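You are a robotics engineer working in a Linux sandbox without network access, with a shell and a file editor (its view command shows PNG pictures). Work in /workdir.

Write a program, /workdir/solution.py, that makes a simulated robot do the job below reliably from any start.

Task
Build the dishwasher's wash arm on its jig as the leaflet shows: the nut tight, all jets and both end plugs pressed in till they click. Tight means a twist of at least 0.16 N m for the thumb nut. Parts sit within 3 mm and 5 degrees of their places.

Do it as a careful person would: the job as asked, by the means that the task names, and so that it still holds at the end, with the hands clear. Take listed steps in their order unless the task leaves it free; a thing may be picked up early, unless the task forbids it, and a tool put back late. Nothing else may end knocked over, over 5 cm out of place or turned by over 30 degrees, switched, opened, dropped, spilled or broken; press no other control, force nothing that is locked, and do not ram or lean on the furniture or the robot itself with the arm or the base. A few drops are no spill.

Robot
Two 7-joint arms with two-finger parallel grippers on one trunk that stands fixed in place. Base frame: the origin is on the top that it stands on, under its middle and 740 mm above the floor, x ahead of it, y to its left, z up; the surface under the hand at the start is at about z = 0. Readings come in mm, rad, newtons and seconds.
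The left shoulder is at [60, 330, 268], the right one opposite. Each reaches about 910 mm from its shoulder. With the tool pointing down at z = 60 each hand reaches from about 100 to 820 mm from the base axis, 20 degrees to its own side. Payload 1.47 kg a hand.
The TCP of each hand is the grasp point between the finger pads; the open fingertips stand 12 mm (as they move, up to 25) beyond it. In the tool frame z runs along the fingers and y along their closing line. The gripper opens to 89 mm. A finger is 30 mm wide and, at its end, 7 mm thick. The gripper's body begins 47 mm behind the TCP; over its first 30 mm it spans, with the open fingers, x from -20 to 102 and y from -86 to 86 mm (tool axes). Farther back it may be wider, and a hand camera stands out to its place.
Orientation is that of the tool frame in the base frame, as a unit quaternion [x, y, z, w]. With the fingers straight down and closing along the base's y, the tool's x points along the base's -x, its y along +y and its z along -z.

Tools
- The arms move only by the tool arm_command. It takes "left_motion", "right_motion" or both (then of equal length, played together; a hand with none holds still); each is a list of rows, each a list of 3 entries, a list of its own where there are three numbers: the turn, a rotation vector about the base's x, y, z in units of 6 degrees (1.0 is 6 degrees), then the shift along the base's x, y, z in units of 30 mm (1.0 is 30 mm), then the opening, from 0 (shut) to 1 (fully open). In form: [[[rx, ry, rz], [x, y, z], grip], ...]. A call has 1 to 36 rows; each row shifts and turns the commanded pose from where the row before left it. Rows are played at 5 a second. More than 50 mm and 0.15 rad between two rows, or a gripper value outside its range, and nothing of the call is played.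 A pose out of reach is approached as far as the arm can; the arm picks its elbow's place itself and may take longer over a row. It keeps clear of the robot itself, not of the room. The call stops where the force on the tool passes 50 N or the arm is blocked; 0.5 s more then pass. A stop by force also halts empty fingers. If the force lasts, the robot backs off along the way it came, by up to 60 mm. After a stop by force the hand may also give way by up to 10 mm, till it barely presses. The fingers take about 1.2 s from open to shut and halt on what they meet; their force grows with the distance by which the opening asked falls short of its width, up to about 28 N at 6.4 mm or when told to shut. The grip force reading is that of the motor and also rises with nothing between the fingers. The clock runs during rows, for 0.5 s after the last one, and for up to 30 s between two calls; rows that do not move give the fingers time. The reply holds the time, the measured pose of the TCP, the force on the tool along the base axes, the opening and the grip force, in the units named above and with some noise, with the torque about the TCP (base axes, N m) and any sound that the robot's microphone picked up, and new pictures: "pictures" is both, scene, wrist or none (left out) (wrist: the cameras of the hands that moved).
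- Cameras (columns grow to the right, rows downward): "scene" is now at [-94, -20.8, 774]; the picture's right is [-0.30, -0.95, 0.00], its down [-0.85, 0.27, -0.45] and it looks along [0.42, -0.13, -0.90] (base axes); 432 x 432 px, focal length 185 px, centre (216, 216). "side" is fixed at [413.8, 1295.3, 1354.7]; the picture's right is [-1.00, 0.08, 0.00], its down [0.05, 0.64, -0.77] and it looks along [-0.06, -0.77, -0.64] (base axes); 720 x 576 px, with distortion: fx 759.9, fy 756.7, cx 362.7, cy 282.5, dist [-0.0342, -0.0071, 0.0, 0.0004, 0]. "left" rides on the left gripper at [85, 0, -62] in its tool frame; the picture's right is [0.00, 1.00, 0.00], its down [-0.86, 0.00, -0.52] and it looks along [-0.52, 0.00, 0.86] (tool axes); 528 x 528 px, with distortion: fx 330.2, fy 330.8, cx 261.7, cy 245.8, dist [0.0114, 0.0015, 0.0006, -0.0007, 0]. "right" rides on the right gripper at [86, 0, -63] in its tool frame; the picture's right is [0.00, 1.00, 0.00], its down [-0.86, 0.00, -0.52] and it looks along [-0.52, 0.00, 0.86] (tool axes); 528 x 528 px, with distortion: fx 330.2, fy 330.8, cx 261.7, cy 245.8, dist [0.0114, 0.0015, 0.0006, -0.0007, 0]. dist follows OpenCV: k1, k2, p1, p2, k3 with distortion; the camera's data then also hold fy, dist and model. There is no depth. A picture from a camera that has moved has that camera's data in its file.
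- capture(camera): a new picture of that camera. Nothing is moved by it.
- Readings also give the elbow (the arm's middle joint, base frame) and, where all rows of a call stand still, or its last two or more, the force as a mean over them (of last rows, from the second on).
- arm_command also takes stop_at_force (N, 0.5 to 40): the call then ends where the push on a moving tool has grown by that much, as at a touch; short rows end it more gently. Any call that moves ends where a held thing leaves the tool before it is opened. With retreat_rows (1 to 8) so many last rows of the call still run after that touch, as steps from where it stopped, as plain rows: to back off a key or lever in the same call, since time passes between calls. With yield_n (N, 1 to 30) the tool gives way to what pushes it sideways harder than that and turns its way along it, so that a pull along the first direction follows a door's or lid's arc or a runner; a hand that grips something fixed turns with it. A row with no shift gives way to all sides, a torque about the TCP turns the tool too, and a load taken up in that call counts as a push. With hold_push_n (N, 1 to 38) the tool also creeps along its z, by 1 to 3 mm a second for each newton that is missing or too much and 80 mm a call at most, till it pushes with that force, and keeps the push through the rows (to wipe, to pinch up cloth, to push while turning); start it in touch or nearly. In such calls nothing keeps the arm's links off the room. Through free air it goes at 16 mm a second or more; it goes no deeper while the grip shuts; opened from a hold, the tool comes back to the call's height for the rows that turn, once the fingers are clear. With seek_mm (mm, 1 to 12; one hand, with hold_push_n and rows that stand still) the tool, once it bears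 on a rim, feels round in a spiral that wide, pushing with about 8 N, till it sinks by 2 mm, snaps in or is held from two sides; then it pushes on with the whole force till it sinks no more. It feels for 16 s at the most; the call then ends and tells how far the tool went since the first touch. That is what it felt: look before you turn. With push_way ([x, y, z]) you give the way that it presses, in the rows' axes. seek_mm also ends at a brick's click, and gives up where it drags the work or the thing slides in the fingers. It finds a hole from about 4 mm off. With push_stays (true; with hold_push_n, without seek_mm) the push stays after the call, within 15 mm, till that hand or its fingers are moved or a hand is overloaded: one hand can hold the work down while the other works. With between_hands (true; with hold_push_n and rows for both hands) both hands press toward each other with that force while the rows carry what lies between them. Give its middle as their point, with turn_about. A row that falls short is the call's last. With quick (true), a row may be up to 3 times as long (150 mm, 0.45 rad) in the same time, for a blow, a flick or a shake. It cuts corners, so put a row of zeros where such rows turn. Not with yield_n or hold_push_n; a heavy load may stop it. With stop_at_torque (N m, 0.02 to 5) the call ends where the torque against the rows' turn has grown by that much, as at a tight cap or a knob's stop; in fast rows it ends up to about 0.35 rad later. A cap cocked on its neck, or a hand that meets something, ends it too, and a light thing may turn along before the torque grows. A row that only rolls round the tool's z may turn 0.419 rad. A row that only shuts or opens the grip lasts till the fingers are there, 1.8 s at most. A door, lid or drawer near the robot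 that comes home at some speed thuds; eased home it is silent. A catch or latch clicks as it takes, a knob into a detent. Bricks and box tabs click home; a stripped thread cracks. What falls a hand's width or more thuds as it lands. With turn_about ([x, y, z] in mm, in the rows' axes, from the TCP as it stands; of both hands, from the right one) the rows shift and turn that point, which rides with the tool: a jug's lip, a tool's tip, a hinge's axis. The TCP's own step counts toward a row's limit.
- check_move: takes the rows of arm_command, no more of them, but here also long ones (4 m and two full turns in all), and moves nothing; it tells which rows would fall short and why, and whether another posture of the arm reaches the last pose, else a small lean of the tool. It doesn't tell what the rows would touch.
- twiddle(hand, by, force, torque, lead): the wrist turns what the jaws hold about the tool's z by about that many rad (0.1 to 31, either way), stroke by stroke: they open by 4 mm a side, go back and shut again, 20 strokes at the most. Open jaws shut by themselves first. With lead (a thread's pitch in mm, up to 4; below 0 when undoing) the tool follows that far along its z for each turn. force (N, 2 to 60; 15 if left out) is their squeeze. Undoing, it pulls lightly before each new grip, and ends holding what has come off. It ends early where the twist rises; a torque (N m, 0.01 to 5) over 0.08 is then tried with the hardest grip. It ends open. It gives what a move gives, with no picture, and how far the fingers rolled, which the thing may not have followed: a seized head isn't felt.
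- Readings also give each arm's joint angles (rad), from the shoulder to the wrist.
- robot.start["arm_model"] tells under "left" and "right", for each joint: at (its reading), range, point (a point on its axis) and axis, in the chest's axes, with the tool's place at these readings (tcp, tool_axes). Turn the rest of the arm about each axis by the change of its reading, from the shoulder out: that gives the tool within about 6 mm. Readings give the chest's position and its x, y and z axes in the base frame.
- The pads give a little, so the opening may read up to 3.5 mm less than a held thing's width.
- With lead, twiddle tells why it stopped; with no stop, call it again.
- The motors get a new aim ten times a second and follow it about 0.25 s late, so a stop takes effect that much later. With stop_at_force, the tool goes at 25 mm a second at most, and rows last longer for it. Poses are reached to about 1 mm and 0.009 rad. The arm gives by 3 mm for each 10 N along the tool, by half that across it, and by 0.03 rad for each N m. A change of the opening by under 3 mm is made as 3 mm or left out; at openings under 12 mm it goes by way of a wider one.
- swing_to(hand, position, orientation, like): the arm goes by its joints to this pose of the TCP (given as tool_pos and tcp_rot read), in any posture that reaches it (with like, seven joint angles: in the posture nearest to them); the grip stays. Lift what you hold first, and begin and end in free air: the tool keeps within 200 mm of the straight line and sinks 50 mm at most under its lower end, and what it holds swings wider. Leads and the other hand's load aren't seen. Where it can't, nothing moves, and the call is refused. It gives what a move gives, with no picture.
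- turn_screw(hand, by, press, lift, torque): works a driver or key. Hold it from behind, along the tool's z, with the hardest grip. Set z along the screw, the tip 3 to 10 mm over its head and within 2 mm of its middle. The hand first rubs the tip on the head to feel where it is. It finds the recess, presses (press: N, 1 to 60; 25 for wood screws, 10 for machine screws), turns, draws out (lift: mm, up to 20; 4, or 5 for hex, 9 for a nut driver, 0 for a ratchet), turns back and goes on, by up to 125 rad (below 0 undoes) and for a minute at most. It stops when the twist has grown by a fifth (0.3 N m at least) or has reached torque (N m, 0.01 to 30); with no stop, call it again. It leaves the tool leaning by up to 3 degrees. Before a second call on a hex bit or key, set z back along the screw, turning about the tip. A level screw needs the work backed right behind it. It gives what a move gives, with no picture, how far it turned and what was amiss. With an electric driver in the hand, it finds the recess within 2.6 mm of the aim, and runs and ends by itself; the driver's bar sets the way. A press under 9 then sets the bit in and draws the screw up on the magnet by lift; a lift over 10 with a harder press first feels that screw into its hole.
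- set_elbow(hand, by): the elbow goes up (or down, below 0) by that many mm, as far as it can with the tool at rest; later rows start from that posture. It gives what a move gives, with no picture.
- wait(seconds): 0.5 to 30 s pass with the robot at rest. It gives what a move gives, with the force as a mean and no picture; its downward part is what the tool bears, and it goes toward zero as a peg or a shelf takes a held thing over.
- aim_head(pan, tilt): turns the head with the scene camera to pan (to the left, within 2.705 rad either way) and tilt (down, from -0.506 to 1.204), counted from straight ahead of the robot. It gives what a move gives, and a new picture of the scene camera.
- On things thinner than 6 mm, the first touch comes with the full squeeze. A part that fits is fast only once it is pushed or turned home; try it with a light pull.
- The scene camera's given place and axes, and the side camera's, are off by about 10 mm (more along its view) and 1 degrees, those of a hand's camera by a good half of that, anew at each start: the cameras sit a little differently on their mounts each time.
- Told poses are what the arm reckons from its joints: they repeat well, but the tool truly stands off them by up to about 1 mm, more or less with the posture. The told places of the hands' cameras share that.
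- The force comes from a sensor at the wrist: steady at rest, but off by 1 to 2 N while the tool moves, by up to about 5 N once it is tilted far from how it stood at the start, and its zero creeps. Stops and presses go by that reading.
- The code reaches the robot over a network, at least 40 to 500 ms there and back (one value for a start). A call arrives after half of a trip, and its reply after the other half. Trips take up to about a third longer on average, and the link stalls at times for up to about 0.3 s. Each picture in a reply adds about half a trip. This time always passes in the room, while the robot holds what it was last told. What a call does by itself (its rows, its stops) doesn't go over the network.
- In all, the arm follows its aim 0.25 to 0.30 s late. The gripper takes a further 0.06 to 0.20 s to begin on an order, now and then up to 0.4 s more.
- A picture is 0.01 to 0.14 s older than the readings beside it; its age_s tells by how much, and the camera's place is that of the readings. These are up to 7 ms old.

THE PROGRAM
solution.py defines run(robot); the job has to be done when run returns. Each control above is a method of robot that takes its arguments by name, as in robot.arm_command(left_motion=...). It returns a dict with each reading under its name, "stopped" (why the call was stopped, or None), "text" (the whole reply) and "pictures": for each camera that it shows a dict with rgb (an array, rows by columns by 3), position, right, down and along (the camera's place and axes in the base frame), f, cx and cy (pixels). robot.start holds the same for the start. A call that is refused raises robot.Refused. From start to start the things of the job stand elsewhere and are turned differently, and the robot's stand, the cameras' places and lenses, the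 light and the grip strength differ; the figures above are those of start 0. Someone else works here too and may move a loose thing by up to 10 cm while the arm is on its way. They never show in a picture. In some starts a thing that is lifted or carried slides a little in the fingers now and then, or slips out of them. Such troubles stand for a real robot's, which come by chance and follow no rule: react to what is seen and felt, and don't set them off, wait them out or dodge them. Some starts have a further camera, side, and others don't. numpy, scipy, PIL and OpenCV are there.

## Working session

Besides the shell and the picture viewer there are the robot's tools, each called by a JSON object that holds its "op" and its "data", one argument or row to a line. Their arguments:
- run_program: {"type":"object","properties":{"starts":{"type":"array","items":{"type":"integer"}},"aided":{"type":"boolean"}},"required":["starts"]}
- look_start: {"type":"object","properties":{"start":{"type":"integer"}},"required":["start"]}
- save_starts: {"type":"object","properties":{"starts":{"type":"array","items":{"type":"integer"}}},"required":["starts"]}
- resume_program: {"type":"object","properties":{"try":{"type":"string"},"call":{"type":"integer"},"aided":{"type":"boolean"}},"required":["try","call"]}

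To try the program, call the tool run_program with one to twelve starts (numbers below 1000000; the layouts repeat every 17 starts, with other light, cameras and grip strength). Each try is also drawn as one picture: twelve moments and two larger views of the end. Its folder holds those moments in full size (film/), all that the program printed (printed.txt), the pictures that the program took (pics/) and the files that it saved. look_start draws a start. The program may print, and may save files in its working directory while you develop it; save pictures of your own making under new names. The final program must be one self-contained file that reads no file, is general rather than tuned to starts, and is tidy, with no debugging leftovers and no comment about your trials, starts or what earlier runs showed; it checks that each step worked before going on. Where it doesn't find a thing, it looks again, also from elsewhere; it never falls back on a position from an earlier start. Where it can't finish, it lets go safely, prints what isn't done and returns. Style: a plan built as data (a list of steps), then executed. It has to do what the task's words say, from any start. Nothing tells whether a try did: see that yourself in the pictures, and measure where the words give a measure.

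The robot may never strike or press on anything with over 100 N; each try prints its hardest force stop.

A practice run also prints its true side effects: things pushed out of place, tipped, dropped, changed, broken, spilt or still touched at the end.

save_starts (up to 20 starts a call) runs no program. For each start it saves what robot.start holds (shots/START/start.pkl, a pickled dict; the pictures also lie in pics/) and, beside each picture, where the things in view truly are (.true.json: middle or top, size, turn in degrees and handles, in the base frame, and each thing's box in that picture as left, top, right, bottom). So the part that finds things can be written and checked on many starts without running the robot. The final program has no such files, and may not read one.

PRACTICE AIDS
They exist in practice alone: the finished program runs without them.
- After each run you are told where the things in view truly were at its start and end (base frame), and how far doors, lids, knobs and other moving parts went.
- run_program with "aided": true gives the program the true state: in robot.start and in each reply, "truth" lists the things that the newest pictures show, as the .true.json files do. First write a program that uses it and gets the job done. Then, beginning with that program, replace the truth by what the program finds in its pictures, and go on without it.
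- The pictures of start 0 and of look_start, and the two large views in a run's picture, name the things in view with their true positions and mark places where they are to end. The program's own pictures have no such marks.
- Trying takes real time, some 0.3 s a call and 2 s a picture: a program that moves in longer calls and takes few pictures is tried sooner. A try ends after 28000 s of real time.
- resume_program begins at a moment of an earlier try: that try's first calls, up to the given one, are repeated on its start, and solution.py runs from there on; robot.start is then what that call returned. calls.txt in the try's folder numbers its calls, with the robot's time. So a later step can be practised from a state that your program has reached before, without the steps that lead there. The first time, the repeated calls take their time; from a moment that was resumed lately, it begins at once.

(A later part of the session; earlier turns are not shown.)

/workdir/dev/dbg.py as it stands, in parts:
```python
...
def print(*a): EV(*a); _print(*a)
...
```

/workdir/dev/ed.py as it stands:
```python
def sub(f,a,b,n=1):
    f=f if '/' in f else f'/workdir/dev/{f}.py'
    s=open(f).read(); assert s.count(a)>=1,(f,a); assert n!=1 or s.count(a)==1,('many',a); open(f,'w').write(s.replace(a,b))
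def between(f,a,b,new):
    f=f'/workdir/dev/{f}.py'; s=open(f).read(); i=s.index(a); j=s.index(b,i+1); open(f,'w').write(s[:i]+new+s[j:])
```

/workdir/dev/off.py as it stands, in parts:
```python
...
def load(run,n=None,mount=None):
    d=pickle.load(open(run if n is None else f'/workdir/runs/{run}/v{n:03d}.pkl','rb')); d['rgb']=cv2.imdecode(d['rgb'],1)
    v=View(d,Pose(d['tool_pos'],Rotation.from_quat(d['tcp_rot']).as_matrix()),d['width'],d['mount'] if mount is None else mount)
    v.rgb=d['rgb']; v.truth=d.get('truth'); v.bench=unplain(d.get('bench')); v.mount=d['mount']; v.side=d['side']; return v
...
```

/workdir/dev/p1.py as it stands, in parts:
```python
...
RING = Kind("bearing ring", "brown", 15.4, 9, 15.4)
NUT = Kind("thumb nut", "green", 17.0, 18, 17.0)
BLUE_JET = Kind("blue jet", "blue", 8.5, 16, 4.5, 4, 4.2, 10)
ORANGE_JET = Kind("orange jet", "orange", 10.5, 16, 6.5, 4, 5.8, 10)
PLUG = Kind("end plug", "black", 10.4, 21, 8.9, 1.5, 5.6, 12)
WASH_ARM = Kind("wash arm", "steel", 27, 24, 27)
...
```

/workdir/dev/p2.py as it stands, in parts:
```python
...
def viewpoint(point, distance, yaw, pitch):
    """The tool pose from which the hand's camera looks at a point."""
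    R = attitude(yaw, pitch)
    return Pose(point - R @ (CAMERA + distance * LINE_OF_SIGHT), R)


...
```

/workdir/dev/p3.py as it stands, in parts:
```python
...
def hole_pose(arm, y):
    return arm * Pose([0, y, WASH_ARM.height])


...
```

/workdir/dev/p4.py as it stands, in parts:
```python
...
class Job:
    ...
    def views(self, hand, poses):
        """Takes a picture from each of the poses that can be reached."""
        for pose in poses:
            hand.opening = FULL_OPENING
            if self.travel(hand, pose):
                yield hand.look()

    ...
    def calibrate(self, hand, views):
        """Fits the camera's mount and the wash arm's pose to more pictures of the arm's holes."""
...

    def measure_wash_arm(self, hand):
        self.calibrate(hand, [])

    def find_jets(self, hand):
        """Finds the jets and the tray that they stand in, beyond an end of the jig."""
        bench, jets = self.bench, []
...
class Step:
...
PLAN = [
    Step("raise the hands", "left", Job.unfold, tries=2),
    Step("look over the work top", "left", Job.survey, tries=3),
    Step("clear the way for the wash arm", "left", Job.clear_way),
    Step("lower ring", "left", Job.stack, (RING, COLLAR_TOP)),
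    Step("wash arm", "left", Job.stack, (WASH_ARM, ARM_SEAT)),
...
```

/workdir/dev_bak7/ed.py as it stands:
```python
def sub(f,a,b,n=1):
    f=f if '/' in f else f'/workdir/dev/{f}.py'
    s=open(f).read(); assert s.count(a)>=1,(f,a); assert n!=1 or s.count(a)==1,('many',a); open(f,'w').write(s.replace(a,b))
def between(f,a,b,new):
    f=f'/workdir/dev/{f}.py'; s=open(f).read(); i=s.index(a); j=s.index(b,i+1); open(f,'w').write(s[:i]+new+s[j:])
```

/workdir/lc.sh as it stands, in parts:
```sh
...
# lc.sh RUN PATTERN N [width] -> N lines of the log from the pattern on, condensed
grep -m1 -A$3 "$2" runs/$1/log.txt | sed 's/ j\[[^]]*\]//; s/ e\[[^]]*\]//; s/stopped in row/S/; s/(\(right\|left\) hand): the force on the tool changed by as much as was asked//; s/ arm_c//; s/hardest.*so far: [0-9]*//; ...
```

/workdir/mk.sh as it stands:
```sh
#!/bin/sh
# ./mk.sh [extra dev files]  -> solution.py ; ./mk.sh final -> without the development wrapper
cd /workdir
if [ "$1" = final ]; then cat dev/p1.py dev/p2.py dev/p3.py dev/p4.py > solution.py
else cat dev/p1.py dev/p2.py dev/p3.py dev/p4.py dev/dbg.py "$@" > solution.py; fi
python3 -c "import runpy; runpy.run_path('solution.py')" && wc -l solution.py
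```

```bash
cd /workdir && sed -n 205,346p runs/025_start75/log.txt | grep -v '^#' | cut -c1-200
```

```text
== blue jet at 77 mm cpu 21
found blue jet 1 0.94[ 430.9 -517.9   16. ]
sight blue jet [ 430.9 -517.9   16. ] ax[0. 0. 1.] d[-0.1  0.5  0. ] err[-0.1  0.1  0. ] tilt0 yaw-90.0
!! blue jet at 77 mm: the blue jet slipped out
found blue jet 1 0.92[ 428.5 -333.8    8.5]
sight blue jet [ 428.5 -333.8    8.5] ax[0.7 0.7 0. ] d[ -24.  -126.   -47.2] err[-2.2 -0.8 -4.5] tilt135 yaw74.0
found blue jet 2 0.82[ 429.9 -335.     8.5]
sight blue jet [ 429.9 -335.     8.5] ax[0.7 0.7 0. ] d[ 1.4 -1.2  0. ] err[-1.  -1.8 -4.5] tilt135 yaw74.0
found blue jet 1 0.78[ 428.9 -331.8    8.5]
sight blue jet [ 428.9 -331.8    8.5] ax[0.9 0.5 0. ] d[-1.   3.2  0. ] err[-1.5  0.6 -4.5] tilt135 yaw74.0
!! blue jet at 77 mm: the blue jet has moved
found blue jet 1 0.85[ 434.5 -329.7   16. ]
sight blue jet [ 434.5 -329.7   16. ] ax[ 0. -0. -1.] d[5.6 2.1 7.5] err[1.5 1.3 0. ] tilt135 yaw74.0
!! blue jet at 77 mm: the blue jet is not where it was
found blue jet 1 0.92[ 428.9 -332.     8.5]
sight blue jet [ 428.9 -332.     8.5] ax[0.9 0.4 0. ] d[ 0.  -0.2  0. ] err[-1.4  0.2 -4.5] tilt135 yaw74.0
found blue jet 2 0.84[ 428.9 -333.6    8.5]
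sight blue jet [ 428.9 -333.6    8.5] ax[0.8 0.6 0. ] d[ 0.  -1.6  0. ] err[-1.7 -0.8 -4.5] tilt135 yaw74.0
found blue jet 1 0.77[ 433.5 -334.4    8.5]
sight blue jet [ 433.5 -334.4    8.5] ax[ 0.5  0.9 -0. ] d[ 4.6 -0.8  0. ] err[ 1.9 -0.8 -4.5] tilt135 yaw74.0
!! blue jet at 77 mm: the blue jet has moved
found blue jet 1 0.80[ 433.5 -334.9    8.5]
sight blue jet [ 433.5 -334.9    8.5] ax[ 0.4  0.9 -0. ] d[ 0.  -0.5 -0. ] err[ 1.6 -1.2 -4.5] tilt135 yaw74.0
found blue jet 1 0.81[282.8 -31.4  16. ]
sight blue jet [282.8 -31.4  16. ] ax[ 0. -0. -1.] d[-1.4  0.8  7.6] err[-1.2  0.6  1. ] tilt134 yaw149.0
!! blue jet at 77 mm: the blue jet is not where it was
found blue jet 1 0.80[283.2 -30.   16. ]
sight blue jet [283.2 -30.   16. ] ax[ 0. -0. -1.] d[-1.   2.3  7.6] err[-0.8  2.   1. ] tilt134 yaw149.0
found blue jet 2 0.81[282.4 -30.   16. ]
sight blue jet [282.4 -30.   16. ] ax[ 0. -0. -1.] d[-0.8 -0.   0. ] err[-1.6  2.   1. ] tilt134 yaw149.0
found blue jet 1 0.79[281.6 -29.7  16. ]
sight blue jet [281.6 -29.7  16. ] ax[ 0. -0. -1.] d[-0.8  0.3  0. ] err[-2.4  2.3  1. ] tilt134 yaw149.0
found blue jet 1 0.89[280.6  -1.7   8.5]
sight blue jet [280.6  -1.7   8.5] ax[-0.2  1.   0. ] d[ 0.  11.8  0.1] err[-1.1  0.2 -0.5] tilt90 yaw-163.0
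found blue jet 1 0.89[280.2  10.3  10. ]
sight blue jet [280.2  10.3  10. ] ax[-0.  0.  1.] d[-0.1  0.2  0. ] err[-0.8  0.3  0. ] tilt0 yaw-88.0
== blue jet at 42 mm cpu 39
```

```bash
cd /workdir && python3 - <<'E'
import pickle,glob
for s in (81,76):
  print(s)
  for f in sorted(glob.glob(f'runs/025_start{s}/v*.pkl')):
    r=pickle.load(open(f,'rb'))
    t=[t for t in r['truth'] or [] if t['name']=='wash arm']
    if t and int(f[-7:-4])>70: print(f[-8:],r['side'],t[0]['centre'],t[0].get('yaw'),t[0].get('tilt'))
E
for s in 71 72 73 74 75 76 77 78 79 80 81 82; do grep -A40 '== measure' runs/025_start$s/log.txt | grep '^adjust' | cut -c1-120; done
for s in 81 76; do echo; grep -A600 '== blue jet at 112' runs/025_start$s/log.txt | grep 'snap\|^==' | sed 's/ j\[[^]]*\]//; s/ e\[[^]]*\]//' | cut -c1-130; done
```

```text
81
v075.pkl left [329.0, -200.0, 51.0] -90.0 0
v080.pkl left [329.0, -200.0, 51.0] -90.0 0
v095.pkl left [329.0, -200.0, 51.0] -90.0 0
v100.pkl left [329.0, -200.0, 51.0] -90.0 0
v115.pkl left [329.0, -200.0, 51.0] -90.0 0
v125.pkl right [329.0, -200.0, 51.0] -90.0 0
v131.pkl right [329.0, -200.0, 51.0] -90.0 0
v136.pkl right [329.0, -200.0, 51.0] -90.0 0
v144.pkl right [329.0, -200.0, 51.0] -90.0 0
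v149.pkl right [329.0, -200.0, 51.0] -90.0 0
v155.pkl right [329.0, -200.0, 51.0] -90.0 0
v159.pkl right [329.0, -200.0, 51.0] -90.0 0
v164.pkl right [329.0, -200.0, 51.0] -90.0 0
v188.pkl right [329.0, -200.0, 51.0] -90.0 0
v213.pkl right [330.0, -200.0, 51.0] -90.0 0
v243.pkl right [330.0, -199.0, 51.0] -90.0 0
v265.pkl right [330.0, -199.0, 51.0] -90.0 0
v317.pkl right [330.0, -200.0, 51.0] -90.0 0
v383.pkl right [331.0, -200.0, 51.0] -90.0 0
v466.pkl right [330.0, -199.0, 51.0] -90.0 0
v634.pkl right [330.0, -200.0, 51.0] -90.0 0
v711.pkl right [330.0, -201.0, 51.0] -90.0 0
76
v080.pkl left [380.0, -250.0, 51.0] -90.0 0
v085.pkl left [380.0, -250.0, 51.0] -90.0 0
v103.pkl left [380.0, -250.0, 51.0] -90.0 0
v108.pkl left [380.0, -250.0, 51.0] -90.0 0
v123.pkl left [380.0, -250.0, 51.0] -90.0 0
v134.pkl right [380.0, -250.0, 51.0] -90.0 0
v140.pkl right [380.0, -250.0, 51.0] -90.0 0
v146.pkl right [380.0, -250.0, 51.0] -90.0 0
v150.pkl right [380.0, -250.0, 51.0] -90.0 0
v153.pkl right [380.0, -250.0, 51.0] -90.0 0
v158.pkl right [380.0, -250.0, 51.0] -90.0 0
v162.pkl right [380.0, -250.0, 51.0] -90.0 0
v167.pkl right [380.0, -250.0, 51.0] -90.0 0
v191.pkl right [381.0, -250.0, 51.0] -90.0 0
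v218.pkl right [381.0, -251.0, 51.0] -90.0 0
v242.pkl right [381.0, -251.0, 51.0] -90.0 0
v307.pkl right [380.0, -251.0, 51.0] -90.0 0
v370.pkl right [381.0, -251.0, 51.0] -90.0 0
v411.pkl right [380.0, -250.0, 51.0] -90.0 0
v433.pkl right [380.0, -250.0, 51.0] -90.0 0
v475.pkl right [380.0, -251.0, 51.0] -90.0 0
v498.pkl right [379.0, -250.0, 51.0] -90.0 0
adjust [8, 8, 8, 7, 8] [ 330.4 -200.5   38.8] -0.26 [ -0.18  -7.44 -13.6    0.05   0.13   0.32] 0.17
adjust [8, 8, 7, 6, 8] [ 329.4 -200.2   39. ] -0.05 [-1.87 -0.46 -6.07  0.    0.54  0.01] 0.16
adjust [8, 8, 8, 8, 6] [ 379.5 -199.6   38.9] 0.01 [ 1.12  1.99  1.56  0.61 -0.09 -0.12] 0.17
adjust [8, 8, 8, 6, 8] [ 380.1 -251.    39.3] 0.19 [ 6.47 -0.84 -2.14  0.52 -0.05 -0.18] 0.17
adjust [8, 8, 8, 6, 8] [ 379.7 -249.8   38.6] -0.88 [ 3.08 -4.61 -3.65  0.02 -0.55  0.36] 0.17
adjust [8, 8, 8, 8, 6] [ 381.3 -251.    39.1] 0.25 [  2.75  -5.78 -12.02  -0.11  -0.11  -0.54] 0.11
adjust [8, 8, 8, 8, 6] [ 380.8 -199.1   39. ] -0.51 [-1.65  0.99 -7.39  0.01  0.17 -0.08] 0.2
adjust [8, 8, 8, 6, 8] [ 329.6 -200.9   39. ] 0.14 [-5.86 -6.43  6.56 -0.28  0.1   0.48] 0.12
adjust [8, 8, 8, 6, 8] [ 379.5 -250.7   38.8] 0.36 [  5.92  -4.47 -19.03  -0.26  -0.09   0.02] 0.18
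adjust [8, 8, 8, 6, 8] [ 379.7 -250.8   38.8] -0.82 [ -1.35   1.5  -10.31   0.15  -0.71  -0.12] 0.28
adjust [8, 8, 8, 6, 8] [ 329.5 -200.6   39.1] 1.27 [  1.02   4.94 -19.5    0.5    0.43  -0.8 ] 0.29
adjust [8, 8, 8, 6, 8] [ 378.9 -250.2   39. ] -0.6 [-0.17 -1.4   2.39  0.09 -0.17  0.21] 0.09

== blue jet at 112 mm cpu 15
#178 398.5 r arm_c n1  p[328.6 -88.   90.1] a[91.5 -0.1 -0.1] F[-2.5 -2.5 14.7] w17.3 heard: snap
== blue jet at 77 mm cpu 15
#200 426.3 r arm_c n1  p[ 330.4 -123.2   90.2] a[91.3 -0.   0. ] F[-4.  -2.8 19.9] w17.3 heard: snap
== blue jet at 42 mm cpu 16
#232 467.1 r arm_c n1  p[ 329.4 -158.5   90.2] a[91.2  0.1 -0.1] F[-6.1 -3.2 20.6] w17.3 heard: snap
== blue jet at -42 mm cpu 17
#255 495.9 r arm_c n1  p[ 330.5 -243.1   90.2] a[91.4  0.3 -0. ] F[-8.6 -0.9 20.9] w17.3 heard: snap
== blue jet at -77 mm cpu 17
#306 555.7 r arm_c n1  p[ 330.5 -277.5   90. ] a[91.5 -0.2  0.1] F[-10.2   0.8  23.1] w17.3 heard: snap
== blue jet at -112 mm cpu 18
#374 634.0 r arm_c n1  p[ 330.7 -312.6   90. ] a[91.3 -0.1  0.1] F[-5.9  0.  18.1] w17.3 heard: snap
== orange jet at 152 mm cpu 19
#455 726.5 r arm_c n1  p[329.  -48.   89.7] a[91.1  0.1  0.4] F[-1.8 -4.3 13.4] w20.9 heard: snap
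== orange jet at -152 mm cpu 20
#624 914.9 r arm_c n1  p[ 330.7 -352.1   89.5] a[91.3 -0.  -0.2] F[-8.3  0.4 22.2] w20.9 heard: snap
== end plug at 190 mm cpu 21
#703 1007.0 r arm_c n1  p[327.8   7.8  67.8] a[-88.9   0.2  -0.1] F[0.6 9.7 0.5] w20.4 heard: snap
== end plug at -190 mm cpu 21
#767 1084.7 r arm_c n1  p[ 331.2 -408.1   67.1] a[91.1 -0.1 -0.4] F[-0.7 -7.4 -2.1] w19.9 heard: snap

== blue jet at 112 mm cpu 15
#183 422.0 r arm_c n1  p[ 381.2 -139.2   90.1] a[90.3  0.2 -0.1] F[-8.5 -5.1 21.1] w17.2 heard: snap
== blue jet at 77 mm cpu 16
#207 452.7 r arm_c n1  p[ 381.  -172.9   89.9] a[90.4  0.1 -0.2] F[-8.9 -3.5 21.5] w17.2 heard: snap
== blue jet at 42 mm cpu 16
#234 486.6 r arm_c n1  p[ 381.  -208.    89.5] a[90.2 -0.2 -0.3] F[-10.   -2.2  21.9] w17.2 heard: snap
== blue jet at -42 mm cpu 17
#298 563.4 r arm_c n1  p[ 380.5 -292.4   90. ] a[90.2 -0.2 -0.1] F[-8.9  0.1 20.9] w17.2 heard: snap
== blue jet at -77 mm cpu 18
#360 638.0 r arm_c n1  p[ 380.7 -327.3   89.8] a[90.3  0.2 -0. ] F[-8.6  1.7 20.1] w17.2 heard: snap
== blue jet at -112 mm cpu 19
#403 690.0 r arm_c n1  p[ 380.7 -361.7   90.5] a[90.1 -0.1 -0.2] F[-9.6 -0.3 19.8] w17.2 heard: snap
== orange jet at 152 mm cpu 19
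#425 719.8 r arm_c n1  p[381.5 -97.9  88.9] a[90.2  0.1 -0.2] F[-7.2 -3.  19.9] w20.8 heard: snap
== orange jet at -152 mm cpu 20
#466 770.1 r arm_c n1  p[ 381.  -401.8   89.9] a[90.  -0.1  0.1] F[-9.7  2.2 19.5] w20.8 heard: snap
== end plug at 190 mm cpu 21
#490 805.5 r arm_c n1  p[381.1 -45.   68.2] a[-90.2   0.   -0.2] F[-0.5  8.8 -1.4] w20.4 heard: snap
== end plug at -190 mm cpu 21
#561 895.9 r arm_c n1  p[ 381.  -455.6   68.6] a[90.3  0.2 -0.1] F[ -0.8 -10.1  -1.6] w20.4 heard: snap
```

```bash
cd /workdir && cp -r dev dev_bak8
cat dev/short.py; python3 - <<'E'
exec(open('/workdir/dev/ed.py').read())
sub('p4','''    def measure_wash_arm(self, hand):
        self.calibrate(hand, [])
''','''    def measure_wash_arm(self, hand):
        """Calibrates on the mounted wash arm, also from over its two halves, which pins its direction."""
        poses = [viewpoint(hole_pose(self.bench.arm.pose, y).p + [0, 15, 0], 205, 90, 0) for y in (-115, 115)]
        self.calibrate(hand, list(self.views(hand, poses)))
''')
E
cat > dev/short2.py <<'E'
del PLAN[[s.name for s in PLAN].index("find the jets"):]
PLAN.append(Step("x","right",lambda *a:None))
_JI=Job.__init__
def _init(self,robot,kinds): _JI(self,robot,[RING,WASH_ARM,RING,NUT]+[BLUE_JET]*6+[ORANGE_JET]*2+[PLUG]*2)
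Job.__init__=_init
E
./mk.sh dev/short2.py; awk 'length>110' dev/p[1-4].py | wc -l;  awk 'length>100' dev/p[1-4].py | wc -l; python3 -m pyflakes --version; python3 -m pycodestyle --version; python3 -m black --version
```

```text
_pf=Job.perform
Job.perform=lambda job,step: step.side=='left' and _pf(job,step)
1937 solution.py
20
102
python3.13: No module named pyflakes
python3.13: No module named pycodestyle
python3.13: No module named black
```

{"op": "run_program", "data": {
  "starts": [81,75,80,82,77,76]
}}

```text
start 81: the program ran to its end; ended at 364 s after 152 calls; force stops 0; side effects: none; picture: runs/026_start81/film.png
truly, at the start (base frame, mm): wash arm middle [230.0, -235.0, 12.0], turned -95.0 degrees; bearing ring middle [115.0, -83.0, 5.0], turned -78.0 degrees; bearing ring middle [484.0, 146.0, 5.0], turned 172.0 degrees; blue jet middle [249.0, -468.0, 19.0], turned -90.0 degrees; blue jet middle [293.0, -512.0, 19.0], turned -90.0 degrees; blue jet middle [337.0, -468.0, 19.0], turned -90.0 degrees; blue jet middle [337.0, -512.0, 19.0], turned -90.0 degrees; blue jet middle [381.0, -468.0, 19.0], turned -90.0 degrees; blue jet middle [249.0, -512.0, 19.0], turned -90.0 degrees; orange jet middle [293.0, -468.0, 19.0], turned -90.0 degrees; orange jet middle [381.0, -512.0, 19.0], turned -90.0 degrees; end plug middle [499.0, -30.0, 10.0], turned -104.0 degrees; end plug middle [444.0, 32.0, 10.0], turned -98.0 degrees; thumb nut middle [292.0, 54.0, 9.0], turned 67.0 degrees; wash arm leaflet middle [567.0, -296.0, 133.0], turned -92.0 degrees
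truly, at the end (base frame, mm): wash arm middle [330.0, -200.0, 51.0], turned -90.0 degrees; bearing ring middle [330.0, -200.0, 35.0], turned -78.0 degrees; bearing ring middle [330.0, -200.0, 68.0], turned 171.0 degrees; blue jet middle [249.0, -468.0, 19.0], turned -90.0 degrees; blue jet middle [293.0, -512.0, 19.0], turned -90.0 degrees; blue jet middle [337.0, -468.0, 19.0], turned -90.0 degrees; blue jet middle [337.0, -512.0, 19.0], turned -90.0 degrees; blue jet middle [381.0, -468.0, 19.0], turned -90.0 degrees; blue jet middle [249.0, -512.0, 19.0], turned -90.0 degrees; orange jet middle [293.0, -468.0, 19.0], turned -90.0 degrees; orange jet middle [381.0, -512.0, 19.0], turned -90.0 degrees; end plug middle [499.0, -30.0, 10.0], turned -104.0 degrees; end plug middle [444.0, 32.0, 10.0], turned -98.0 degrees; thumb nut middle [330.0, -200.0, 82.0], turned 70.0 degrees; wash arm leaflet middle [567.0, -296.0, 133.0], turned -92.0 degrees; pan support middle [345.0, 300.0, 31.0], turned -70.0 degrees
The wash arm is built.

start 75: the program ran to its end; ended at 443 s after 204 calls; force stops 0; side effects: none; picture: runs/026_start75/film.png
truly, at the start (base frame, mm): wash arm middle [237.0, -280.0, 12.0], turned -75.0 degrees; bearing ring middle [225.0, 87.0, 5.0], turned 124.0 degrees; bearing ring middle [355.0, 31.0, 5.0], turned -166.0 degrees; blue jet middle [299.0, -518.0, 19.0], turned -90.0 degrees; blue jet middle [343.0, -562.0, 19.0], turned -90.0 degrees; blue jet middle [387.0, -518.0, 19.0], turned -90.0 degrees; blue jet middle [387.0, -562.0, 19.0], turned -90.0 degrees; blue jet middle [431.0, -518.0, 19.0], turned -90.0 degrees; blue jet middle [299.0, -562.0, 19.0], turned -90.0 degrees; orange jet middle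 [343.0, -518.0, 19.0], turned -90.0 degrees; orange jet middle [431.0, -562.0, 19.0], turned -90.0 degrees; end plug middle [396.0, -62.0, 10.0], turned -151.0 degrees; end plug middle [435.0, -1.0, 10.0], turned -91.0 degrees; thumb nut middle [266.0, 8.0, 9.0], turned 150.0 degrees; wash arm leaflet middle [585.0, -182.0, 133.0], turned -92.0 degrees; pan support middle [395.0, 250.0, 31.0], turned -70.0 degrees
truly, at the end (base frame, mm): wash arm middle [379.0, -250.0, 51.0], turned -90.0 degrees; bearing ring middle [380.0, -250.0, 68.0], turned -160.0 degrees; blue jet middle [299.0, -518.0, 19.0], turned -90.0 degrees; blue jet middle [343.0, -562.0, 19.0], turned -90.0 degrees; blue jet middle [387.0, -518.0, 19.0], turned -90.0 degrees; blue jet middle [387.0, -562.0, 19.0], turned -90.0 degrees; blue jet middle [431.0, -518.0, 19.0], turned -90.0 degrees; blue jet middle [299.0, -562.0, 19.0], turned -90.0 degrees; orange jet middle [343.0, -518.0, 19.0], turned -90.0 degrees; orange jet middle [431.0, -562.0, 19.0], turned -90.0 degrees; end plug middle [421.0, 90.0, 10.0], turned -125.0 degrees; end plug middle [319.0, 108.0, 10.0], turned 149.0 degrees; thumb nut middle [380.0, -250.0, 82.0], turned 162.0 degrees; spill ring middle [395.0, 409.0, 9.0], turned -90.0 degrees; pan support middle [395.0, 250.0, 31.0], turned -70.0 degrees; large burner cap middle [228.0, 430.0, 8.0], turned -90.0 degrees
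upper ring: the fingers missed the bearing ring
The wash arm is built.

start 80: the program ran to its end; ended at 385 s after 148 calls; force stops 0; side effects: none; picture: runs/026_start80/film.png
truly, at the start (base frame, mm): wash arm middle [246.0, -266.0, 12.0], turned 101.0 degrees; bearing ring middle [73.0, -106.0, 5.0], turned 88.0 degrees; bearing ring middle [436.0, 1.0, 5.0], turned 66.0 degrees; blue jet middle [299.0, -518.0, 19.0], turned -90.0 degrees; blue jet middle [343.0, -562.0, 19.0], turned -90.0 degrees; blue jet middle [387.0, -518.0, 19.0], turned -90.0 degrees; blue jet middle [387.0, -562.0, 19.0], turned -90.0 degrees; blue jet middle [431.0, -518.0, 19.0], turned -90.0 degrees; blue jet middle [299.0, -562.0, 19.0], turned -90.0 degrees; orange jet middle [343.0, -518.0, 19.0], turned -90.0 degrees; orange jet middle [431.0, -562.0, 19.0], turned -90.0 degrees; end plug middle [363.0, -42.0, 10.0], turned -123.0 degrees; end plug middle [460.0, 86.0, 10.0], turned -86.0 degrees; thumb nut middle [451.0, -122.0, 9.0], turned -125.0 degrees; wash arm leaflet middle [604.0, -248.0, 133.0], turned -86.0 degrees; pan support middle [395.0, 250.0, 31.0], turned -70.0 degrees
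truly, at the end (base frame, mm): wash arm middle [380.0, -251.0, 51.0], turned 90.0 degrees; bearing ring middle [380.0, -250.0, 68.0], turned 88.0 degrees; bearing ring middle [380.0, -251.0, 35.0], turned 65.0 degrees; blue jet middle [299.0, -518.0, 19.0], turned -90.0 degrees; blue jet middle [343.0, -562.0, 19.0], turned -90.0 degrees; blue jet middle [387.0, -518.0, 19.0], turned -90.0 degrees; blue jet middle [387.0, -562.0, 19.0], turned -90.0 degrees; blue jet middle [431.0, -518.0, 19.0], turned -90.0 degrees; blue jet middle [299.0, -562.0, 19.0], turned -90.0 degrees; orange jet middle [343.0, -518.0, 19.0], turned -90.0 degrees; orange jet middle [431.0, -562.0, 19.0], turned -90.0 degrees; end plug middle [363.0, -42.0, 10.0], turned -123.0 degrees; end plug middle [460.0, 86.0, 10.0], turned -86.0 degrees; thumb nut middle [380.0, -250.0, 82.0], turned 175.0 degrees; spill ring middle [395.0, 409.0, 9.0], turned -90.0 degrees; pan support middle [395.0, 250.0, 31.0], turned -70.0 degrees
The wash arm is built.

start 82: the program ran to its end; ended at 431 s after 175 calls; force stops 0; side effects: none; picture: runs/026_start82/film.png
truly, at the start (base frame, mm): wash arm middle [229.0, -254.0, 12.0], turned -91.0 degrees; bearing ring middle [366.0, -13.0, 5.0], turned -20.0 degrees; bearing ring middle [338.0, -65.0, 5.0], turned 87.0 degrees; blue jet middle [299.0, -518.0, 19.0], turned -90.0 degrees; blue jet middle [343.0, -562.0, 19.0], turned -90.0 degrees; blue jet middle [387.0, -518.0, 19.0], turned -90.0 degrees; blue jet middle [387.0, -562.0, 19.0], turned -90.0 degrees; blue jet middle [431.0, -518.0, 19.0], turned -90.0 degrees; blue jet middle [299.0, -562.0, 19.0], turned -90.0 degrees; orange jet middle [343.0,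 -518.0, 19.0], turned -90.0 degrees; orange jet middle [431.0, -562.0, 19.0], turned -90.0 degrees; end plug middle [447.0, 14.0, 10.0], turned -120.0 degrees; end plug middle [451.0, 114.0, 10.0], turned -32.0 degrees; thumb nut middle [459.0, -69.0, 9.0], turned 44.0 degrees; wash arm leaflet middle [625.0, -209.0, 133.0], turned -91.0 degrees; pan support middle [395.0, 250.0, 31.0], turned -70.0 degrees
truly, at the end (base frame, mm): wash arm middle [380.0, -251.0, 51.0], turned -90.0 degrees; bearing ring middle [380.0, -250.0, 35.0], turned -20.0 degrees; bearing ring middle [379.0, -250.0, 68.0], turned 114.0 degrees; blue jet middle [299.0, -518.0, 19.0], turned -90.0 degrees; blue jet middle [343.0, -562.0, 19.0], turned -90.0 degrees; blue jet middle [387.0, -518.0, 19.0], turned -90.0 degrees; blue jet middle [387.0, -562.0, 19.0], turned -90.0 degrees; blue jet middle [431.0, -518.0, 19.0], turned -90.0 degrees; blue jet middle [299.0, -562.0, 19.0], turned -90.0 degrees; orange jet middle [343.0, -518.0, 19.0], turned -90.0 degrees; orange jet middle [431.0, -562.0, 19.0], turned -90.0 degrees; end plug middle [447.0, 14.0, 10.0], turned -120.0 degrees; end plug middle [451.0, 114.0, 10.0], turned -32.0 degrees; thumb nut middle [380.0, -250.0, 82.0], turned 96.0 degrees; spill ring middle [395.0, 409.0, 9.0], turned -90.0 degrees; pan support middle [395.0, 250.0, 31.0], turned -70.0 degrees
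clear the way for the wash arm: the fingers missed the bearing ring
The wash arm is built.

start 77: the program ran to its end; ended at 424 s after 174 calls; force stops 0; side effects: none; picture: runs/026_start77/film.png
truly, at the start (base frame, mm): wash arm middle [268.0, -238.0, 12.0], turned -81.0 degrees; bearing ring middle [416.0, 47.0, 5.0], turned -102.0 degrees; bearing ring middle [240.0, 2.0, 5.0], turned 35.0 degrees; blue jet middle [299.0, -468.0, 19.0], turned -90.0 degrees; blue jet middle [343.0, -512.0, 19.0], turned -90.0 degrees; blue jet middle [387.0, -468.0, 19.0], turned -90.0 degrees; blue jet middle [387.0, -512.0, 19.0], turned -90.0 degrees; blue jet middle [431.0, -468.0, 19.0], turned -90.0 degrees; blue jet middle [299.0, -512.0, 19.0], turned -90.0 degrees; orange jet middle [343.0, -468.0, 19.0], turned -90.0 degrees; orange jet middle [431.0, -512.0, 19.0], turned -90.0 degrees; end plug middle [400.0, -20.0, 10.0], turned -104.0 degrees; end plug middle [420.0, 160.0, 10.0], turned -25.0 degrees; thumb nut middle [649.0, 71.0, 9.0], turned -114.0 degrees; wash arm leaflet middle [581.0, -251.0, 133.0], turned -92.0 degrees
truly, at the end (base frame, mm): wash arm middle [380.0, -199.0, 51.0], turned -90.0 degrees; bearing ring middle [380.0, -200.0, 68.0], turned -102.0 degrees; bearing ring middle [380.0, -200.0, 35.0], turned 34.0 degrees; blue jet middle [299.0, -468.0, 19.0], turned -90.0 degrees; blue jet middle [343.0, -512.0, 19.0], turned -90.0 degrees; blue jet middle [387.0, -468.0, 19.0], turned -90.0 degrees; blue jet middle [387.0, -512.0, 19.0], turned -90.0 degrees; blue jet middle [431.0, -468.0, 19.0], turned -90.0 degrees; blue jet middle [299.0, -512.0, 19.0], turned -90.0 degrees; orange jet middle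 [343.0, -468.0, 19.0], turned -90.0 degrees; orange jet middle [431.0, -512.0, 19.0], turned -90.0 degrees; end plug middle [320.0, 59.0, 10.0], turned -117.0 degrees; end plug middle [420.0, 160.0, 10.0], turned -25.0 degrees; thumb nut middle [380.0, -200.0, 82.0], turned -64.0 degrees; pan support middle [395.0, 300.0, 31.0], turned -70.0 degrees; spill ring middle [395.0, 459.0, 9.0], turned -90.0 degrees
The wash arm is built.

start 76: the program ran to its end; ended at 425 s after 190 calls; force stops 0; side effects: none; picture: runs/026_start76/film.png
truly, at the start (base frame, mm): wash arm middle [232.0, -283.0, 12.0], turned -103.0 degrees; bearing ring middle [336.0, 124.0, 5.0], turned 146.0 degrees; bearing ring middle [106.0, -50.0, 5.0], turned 63.0 degrees; blue jet middle [299.0, -518.0, 19.0], turned -90.0 degrees; blue jet middle [343.0, -562.0, 19.0], turned -90.0 degrees; blue jet middle [387.0, -518.0, 19.0], turned -90.0 degrees; blue jet middle [387.0, -562.0, 19.0], turned -90.0 degrees; blue jet middle [431.0, -518.0, 19.0], turned -90.0 degrees; blue jet middle [299.0, -562.0, 19.0], turned -90.0 degrees; orange jet middle [343.0, -518.0, 19.0], turned -90.0 degrees; orange jet middle [431.0, -562.0, 19.0], turned -90.0 degrees; end plug middle [443.0, 28.0, 10.0], turned -96.0 degrees; end plug middle [552.0, 94.0, 10.0], turned -79.0 degrees; thumb nut middle [453.0, -120.0, 9.0], turned 103.0 degrees; wash arm leaflet middle [608.0, -297.0, 133.0], turned -87.0 degrees; pan support middle [395.0, 250.0, 31.0], turned -70.0 degrees
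truly, at the end (base frame, mm): wash arm middle [381.0, -251.0, 51.0], turned -90.0 degrees; bearing ring middle [381.0, -250.0, 68.0], turned -179.0 degrees; bearing ring middle [381.0, -250.0, 35.0], turned 49.0 degrees; blue jet middle [299.0, -518.0, 19.0], turned -90.0 degrees; blue jet middle [343.0, -562.0, 19.0], turned -90.0 degrees; blue jet middle [387.0, -518.0, 19.0], turned -90.0 degrees; blue jet middle [387.0, -562.0, 19.0], turned -90.0 degrees; blue jet middle [431.0, -518.0, 19.0], turned -90.0 degrees; blue jet middle [299.0, -562.0, 19.0], turned -90.0 degrees; orange jet middle [343.0, -518.0, 19.0], turned -90.0 degrees; orange jet middle [431.0, -562.0, 19.0], turned -90.0 degrees; end plug middle [443.0, 28.0, 10.0], turned -96.0 degrees; end plug middle [552.0, 94.0, 10.0], turned -79.0 degrees; thumb nut middle [380.0, -250.0, 82.0], turned 174.0 degrees; spill ring middle [395.0, 409.0, 9.0], turned -90.0 degrees; wash arm leaflet middle [608.0, -297.0, 133.0], turned -87.0 degrees
upper ring: the fingers missed the bearing ring
The wash arm is built.
```

```bash
cd /workdir && for s in 81 75 80 82 77 76; do for r in 025 026; do grep -A60 '== measure' runs/${r}_start$s/log.txt | grep '^adjust' | cut -c1-130; done; done; for s in 75 76; do grep -B12 -A8 'fingers missed' runs/026_start$s/log.txt | sed 's/ j\[[^]]*\]//; s/ e\[[^]]*\]//' | cut -c1-150; done
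```

```text
adjust [8, 8, 8, 6, 8] [ 329.5 -200.6   39.1] 1.27 [  1.02   4.94 -19.5    0.5    0.43  -0.8 ] 0.29
adjust [4, 8, 8, 7, 6, 8] [ 329.2 -201.    39.3] 0.05 [  2.49   5.35 -19.79   0.57   0.07   0.16] 0.29
adjust [8, 8, 8, 6, 8] [ 379.7 -249.8   38.6] -0.88 [ 3.08 -4.61 -3.65  0.02 -0.55  0.36] 0.17
adjust [7, 4, 8, 8, 8, 6, 8] [ 379.4 -249.7   38.9] -0.12 [ 2.66 -4.26 -3.94  0.11 -0.45 -0.19] 0.15
adjust [8, 8, 8, 6, 8] [ 379.7 -250.8   38.8] -0.82 [ -1.35   1.5  -10.31   0.15  -0.71  -0.12] 0.28
adjust [7, 4, 8, 8, 8, 6, 8] [ 379.6 -251.2   38.9] -0.24 [ -1.79   1.8  -10.16   0.22  -0.63  -0.59] 0.19
adjust [8, 8, 8, 6, 8] [ 378.9 -250.2   39. ] -0.6 [-0.17 -1.4   2.39  0.09 -0.17  0.21] 0.09
adjust [7, 4, 8, 8, 8, 6, 8] [ 378.9 -250.5   39. ] 0.12 [-0.9  -1.26  2.43  0.12  0.05 -0.25] 0.16
adjust [8, 8, 8, 8, 6] [ 380.8 -199.1   39. ] -0.51 [-1.65  0.99 -7.39  0.01  0.17 -0.08] 0.2
adjust [7, 4, 8, 8, 8, 8, 6] [ 380.7 -198.9   39. ] 0.31 [-1.78  1.44 -7.34  0.12  0.24 -0.22] 0.22
adjust [8, 8, 8, 8, 6] [ 381.3 -251.    39.1] 0.25 [  2.75  -5.78 -12.02  -0.11  -0.11  -0.54] 0.11
adjust [7, 4, 8, 8, 8, 8, 6] [ 381.3 -251.1   39.2] -0.06 [  3.31  -5.54 -12.2   -0.06  -0.25  -0.37] 0.17
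== upper ring cpu 17
#108 157.8 l arm_c n10  p[242.   50.6 120. ] a[90.2  0.2 -0. ] F[ 0.   0.1 -0.2] w44.3
#109 159.0 l arm_c n3  p[225.5  87.5 118.6] a[90.   0.1 -0.1] F[ 0.3  0.2 -0.4] w44.3
#110 capture camera=left
found bearing ring 1 0.97[224.8  87.8   0. ]
sight bearing ring [224.8  87.8   0. ] ax[0. 0. 1.] d[-0.4 -0.1  0. ] 
#111 160.5 l arm_c n3  p[224.3  87.7  55.6] a[90.   0.2  0. ] F[0.  0.4 0. ] w44.3
#112 161.5 l arm_c n2  p[225.2  87.5  55.3] a[90.  -0.  -0.2] F[ 0.3  0.3 -0.1] w44.3
#113 163.9 l arm_c n9 stop_at_force=6 p[224.1  87.2  26.7] a[89.8 -0.3  0.2] F[ 0.4  0.6 -0.4] w44.3
#114 165.9 l arm_c n3  p[224.1  87.2  26.7] a[89.8 -0.3  0.2] F[ 0.5  0.7 -0.4] w0.0
#115 167.9 l arm_c n3  p[224.1  87.3  26.7] a[89.8 -0.3  0.2] F[ 0.4  0.7 -0.3] w45.0
#116 169.3 l arm_c n4  p[224.6  88.5 119.4] a[89.8  0.  -0.2] F[ 0.4  0.3 -0.1] w45.0
!! upper ring: the fingers missed the bearing ring
#117 170.6 l arm_c n3  p[224.6  88.6 119.2] a[89.8  0.1 -0.1] F[0.2 0.4 0.1] w45.0
#118 171.6 l arm_c n2  p[224.9  88.1 133.7] a[90.   0.1 -0.1] F[ 0.2  0.4 -0.3] w45.0
#120 174.1 l arm_c n5  p[246.1  57.  146.3] a[110.7   3.1   0.1] F[-0.1  0.4 -0.5] w88.3
#121 175.6 l arm_c n4  p[259.8  35.5 155.8] a[124.    5.1  -0.3] F[-0.2  0.5 -0.3] w88.3
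#122 capture camera=left
found bearing ring 1 0.92[205.  164.2  -0. ]
sight bearing ring [205.  164.2  -0. ] ax[0. 0. 1.] d[-19.7  76.4  -0. ] 
found bearing ring 1 0.92[205.  164.2  -0. ]
sight wash arm [ 381.1 -250.6   39. ] ax[0. 0. 1.] d[ 0.6 -0.7  0. ] 
== upper ring cpu 10
#79 110.3 l arm_c n12  p[336.3 123.7 119. ] a[89.8 -0.2 -0. ] F[0.  0.  0.2] w44.4
#80 capture camera=left
found bearing ring 1 0.97[336.4 123.7   0. ]
sight bearing ring [336.4 123.7   0. ] ax[0. 0. 1.] d[-0.1  0.   0. ] 
#81 111.9 l arm_c n3  p[336.9 123.2  55.3] a[89.8 -0.1  0.1] F[ 0.1 -0.2  0.4] w44.4
#82 113.0 l arm_c n2  p[336.6 123.6  54.9] a[90.2  0.1 -0.1] F[-0.2 -0.1  0.2] w44.4
#83 115.3 l arm_c n8 stop_at_force=6 p[336.  123.5  26.8] a[90.2  0.2 -0. ] F[0.  0.  0.7] w44.4
#84 117.2 l arm_c n3  p[336.1 123.4  26.8] a[90.2  0.2 -0. ] F[ 0.  -0.1  0.6] w0.0
#85 119.3 l arm_c n3  p[336.1 123.4  26.8] a[90.2  0.2 -0. ] F[ 0.1 -0.1  0.5] w45.2
#86 120.8 l arm_c n4  p[336.3 123.7 119. ] a[90.2  0.1 -0.1] F[0.1 0.  0.7] w45.2
!! upper ring: the fingers missed the bearing ring
#87 122.1 l arm_c n3  p[336.3 123.7 118.9] a[90.2  0.2 -0. ] F[ 0.1 -0.1  0.6] w45.2
#88 123.2 l arm_c n2  p[336.5 123.9 133.4] a[90.2  0.2 -0. ] F[ 0.  -0.2  0.1] w45.2
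#90 125.9 l arm_c n5  p[335.2 117.6 206.9] a[ 83.1 -18.1  -0.1] F[ 0.3 -0.2  0.1] w88.4
#91 127.3 l swing n0  p[335.1 117.6 207.4] a[ 83.1 -18.1  -0.1] F[ 0.2 -0.1  0.3] w88.4
#92 128.3 l arm_c n2  p[336.2 117.2 206.5] a[ 83.1 -18.1  -0.1] F[0.4 0.  0.5] w88.4
#93 capture camera=left
found bearing ring 1 0.97[286.4 131.3   0. ]
sight bearing ring [286.4 131.3   0. ] ax[0. 0. 1.] d[-50.    7.6   0. ] 
```

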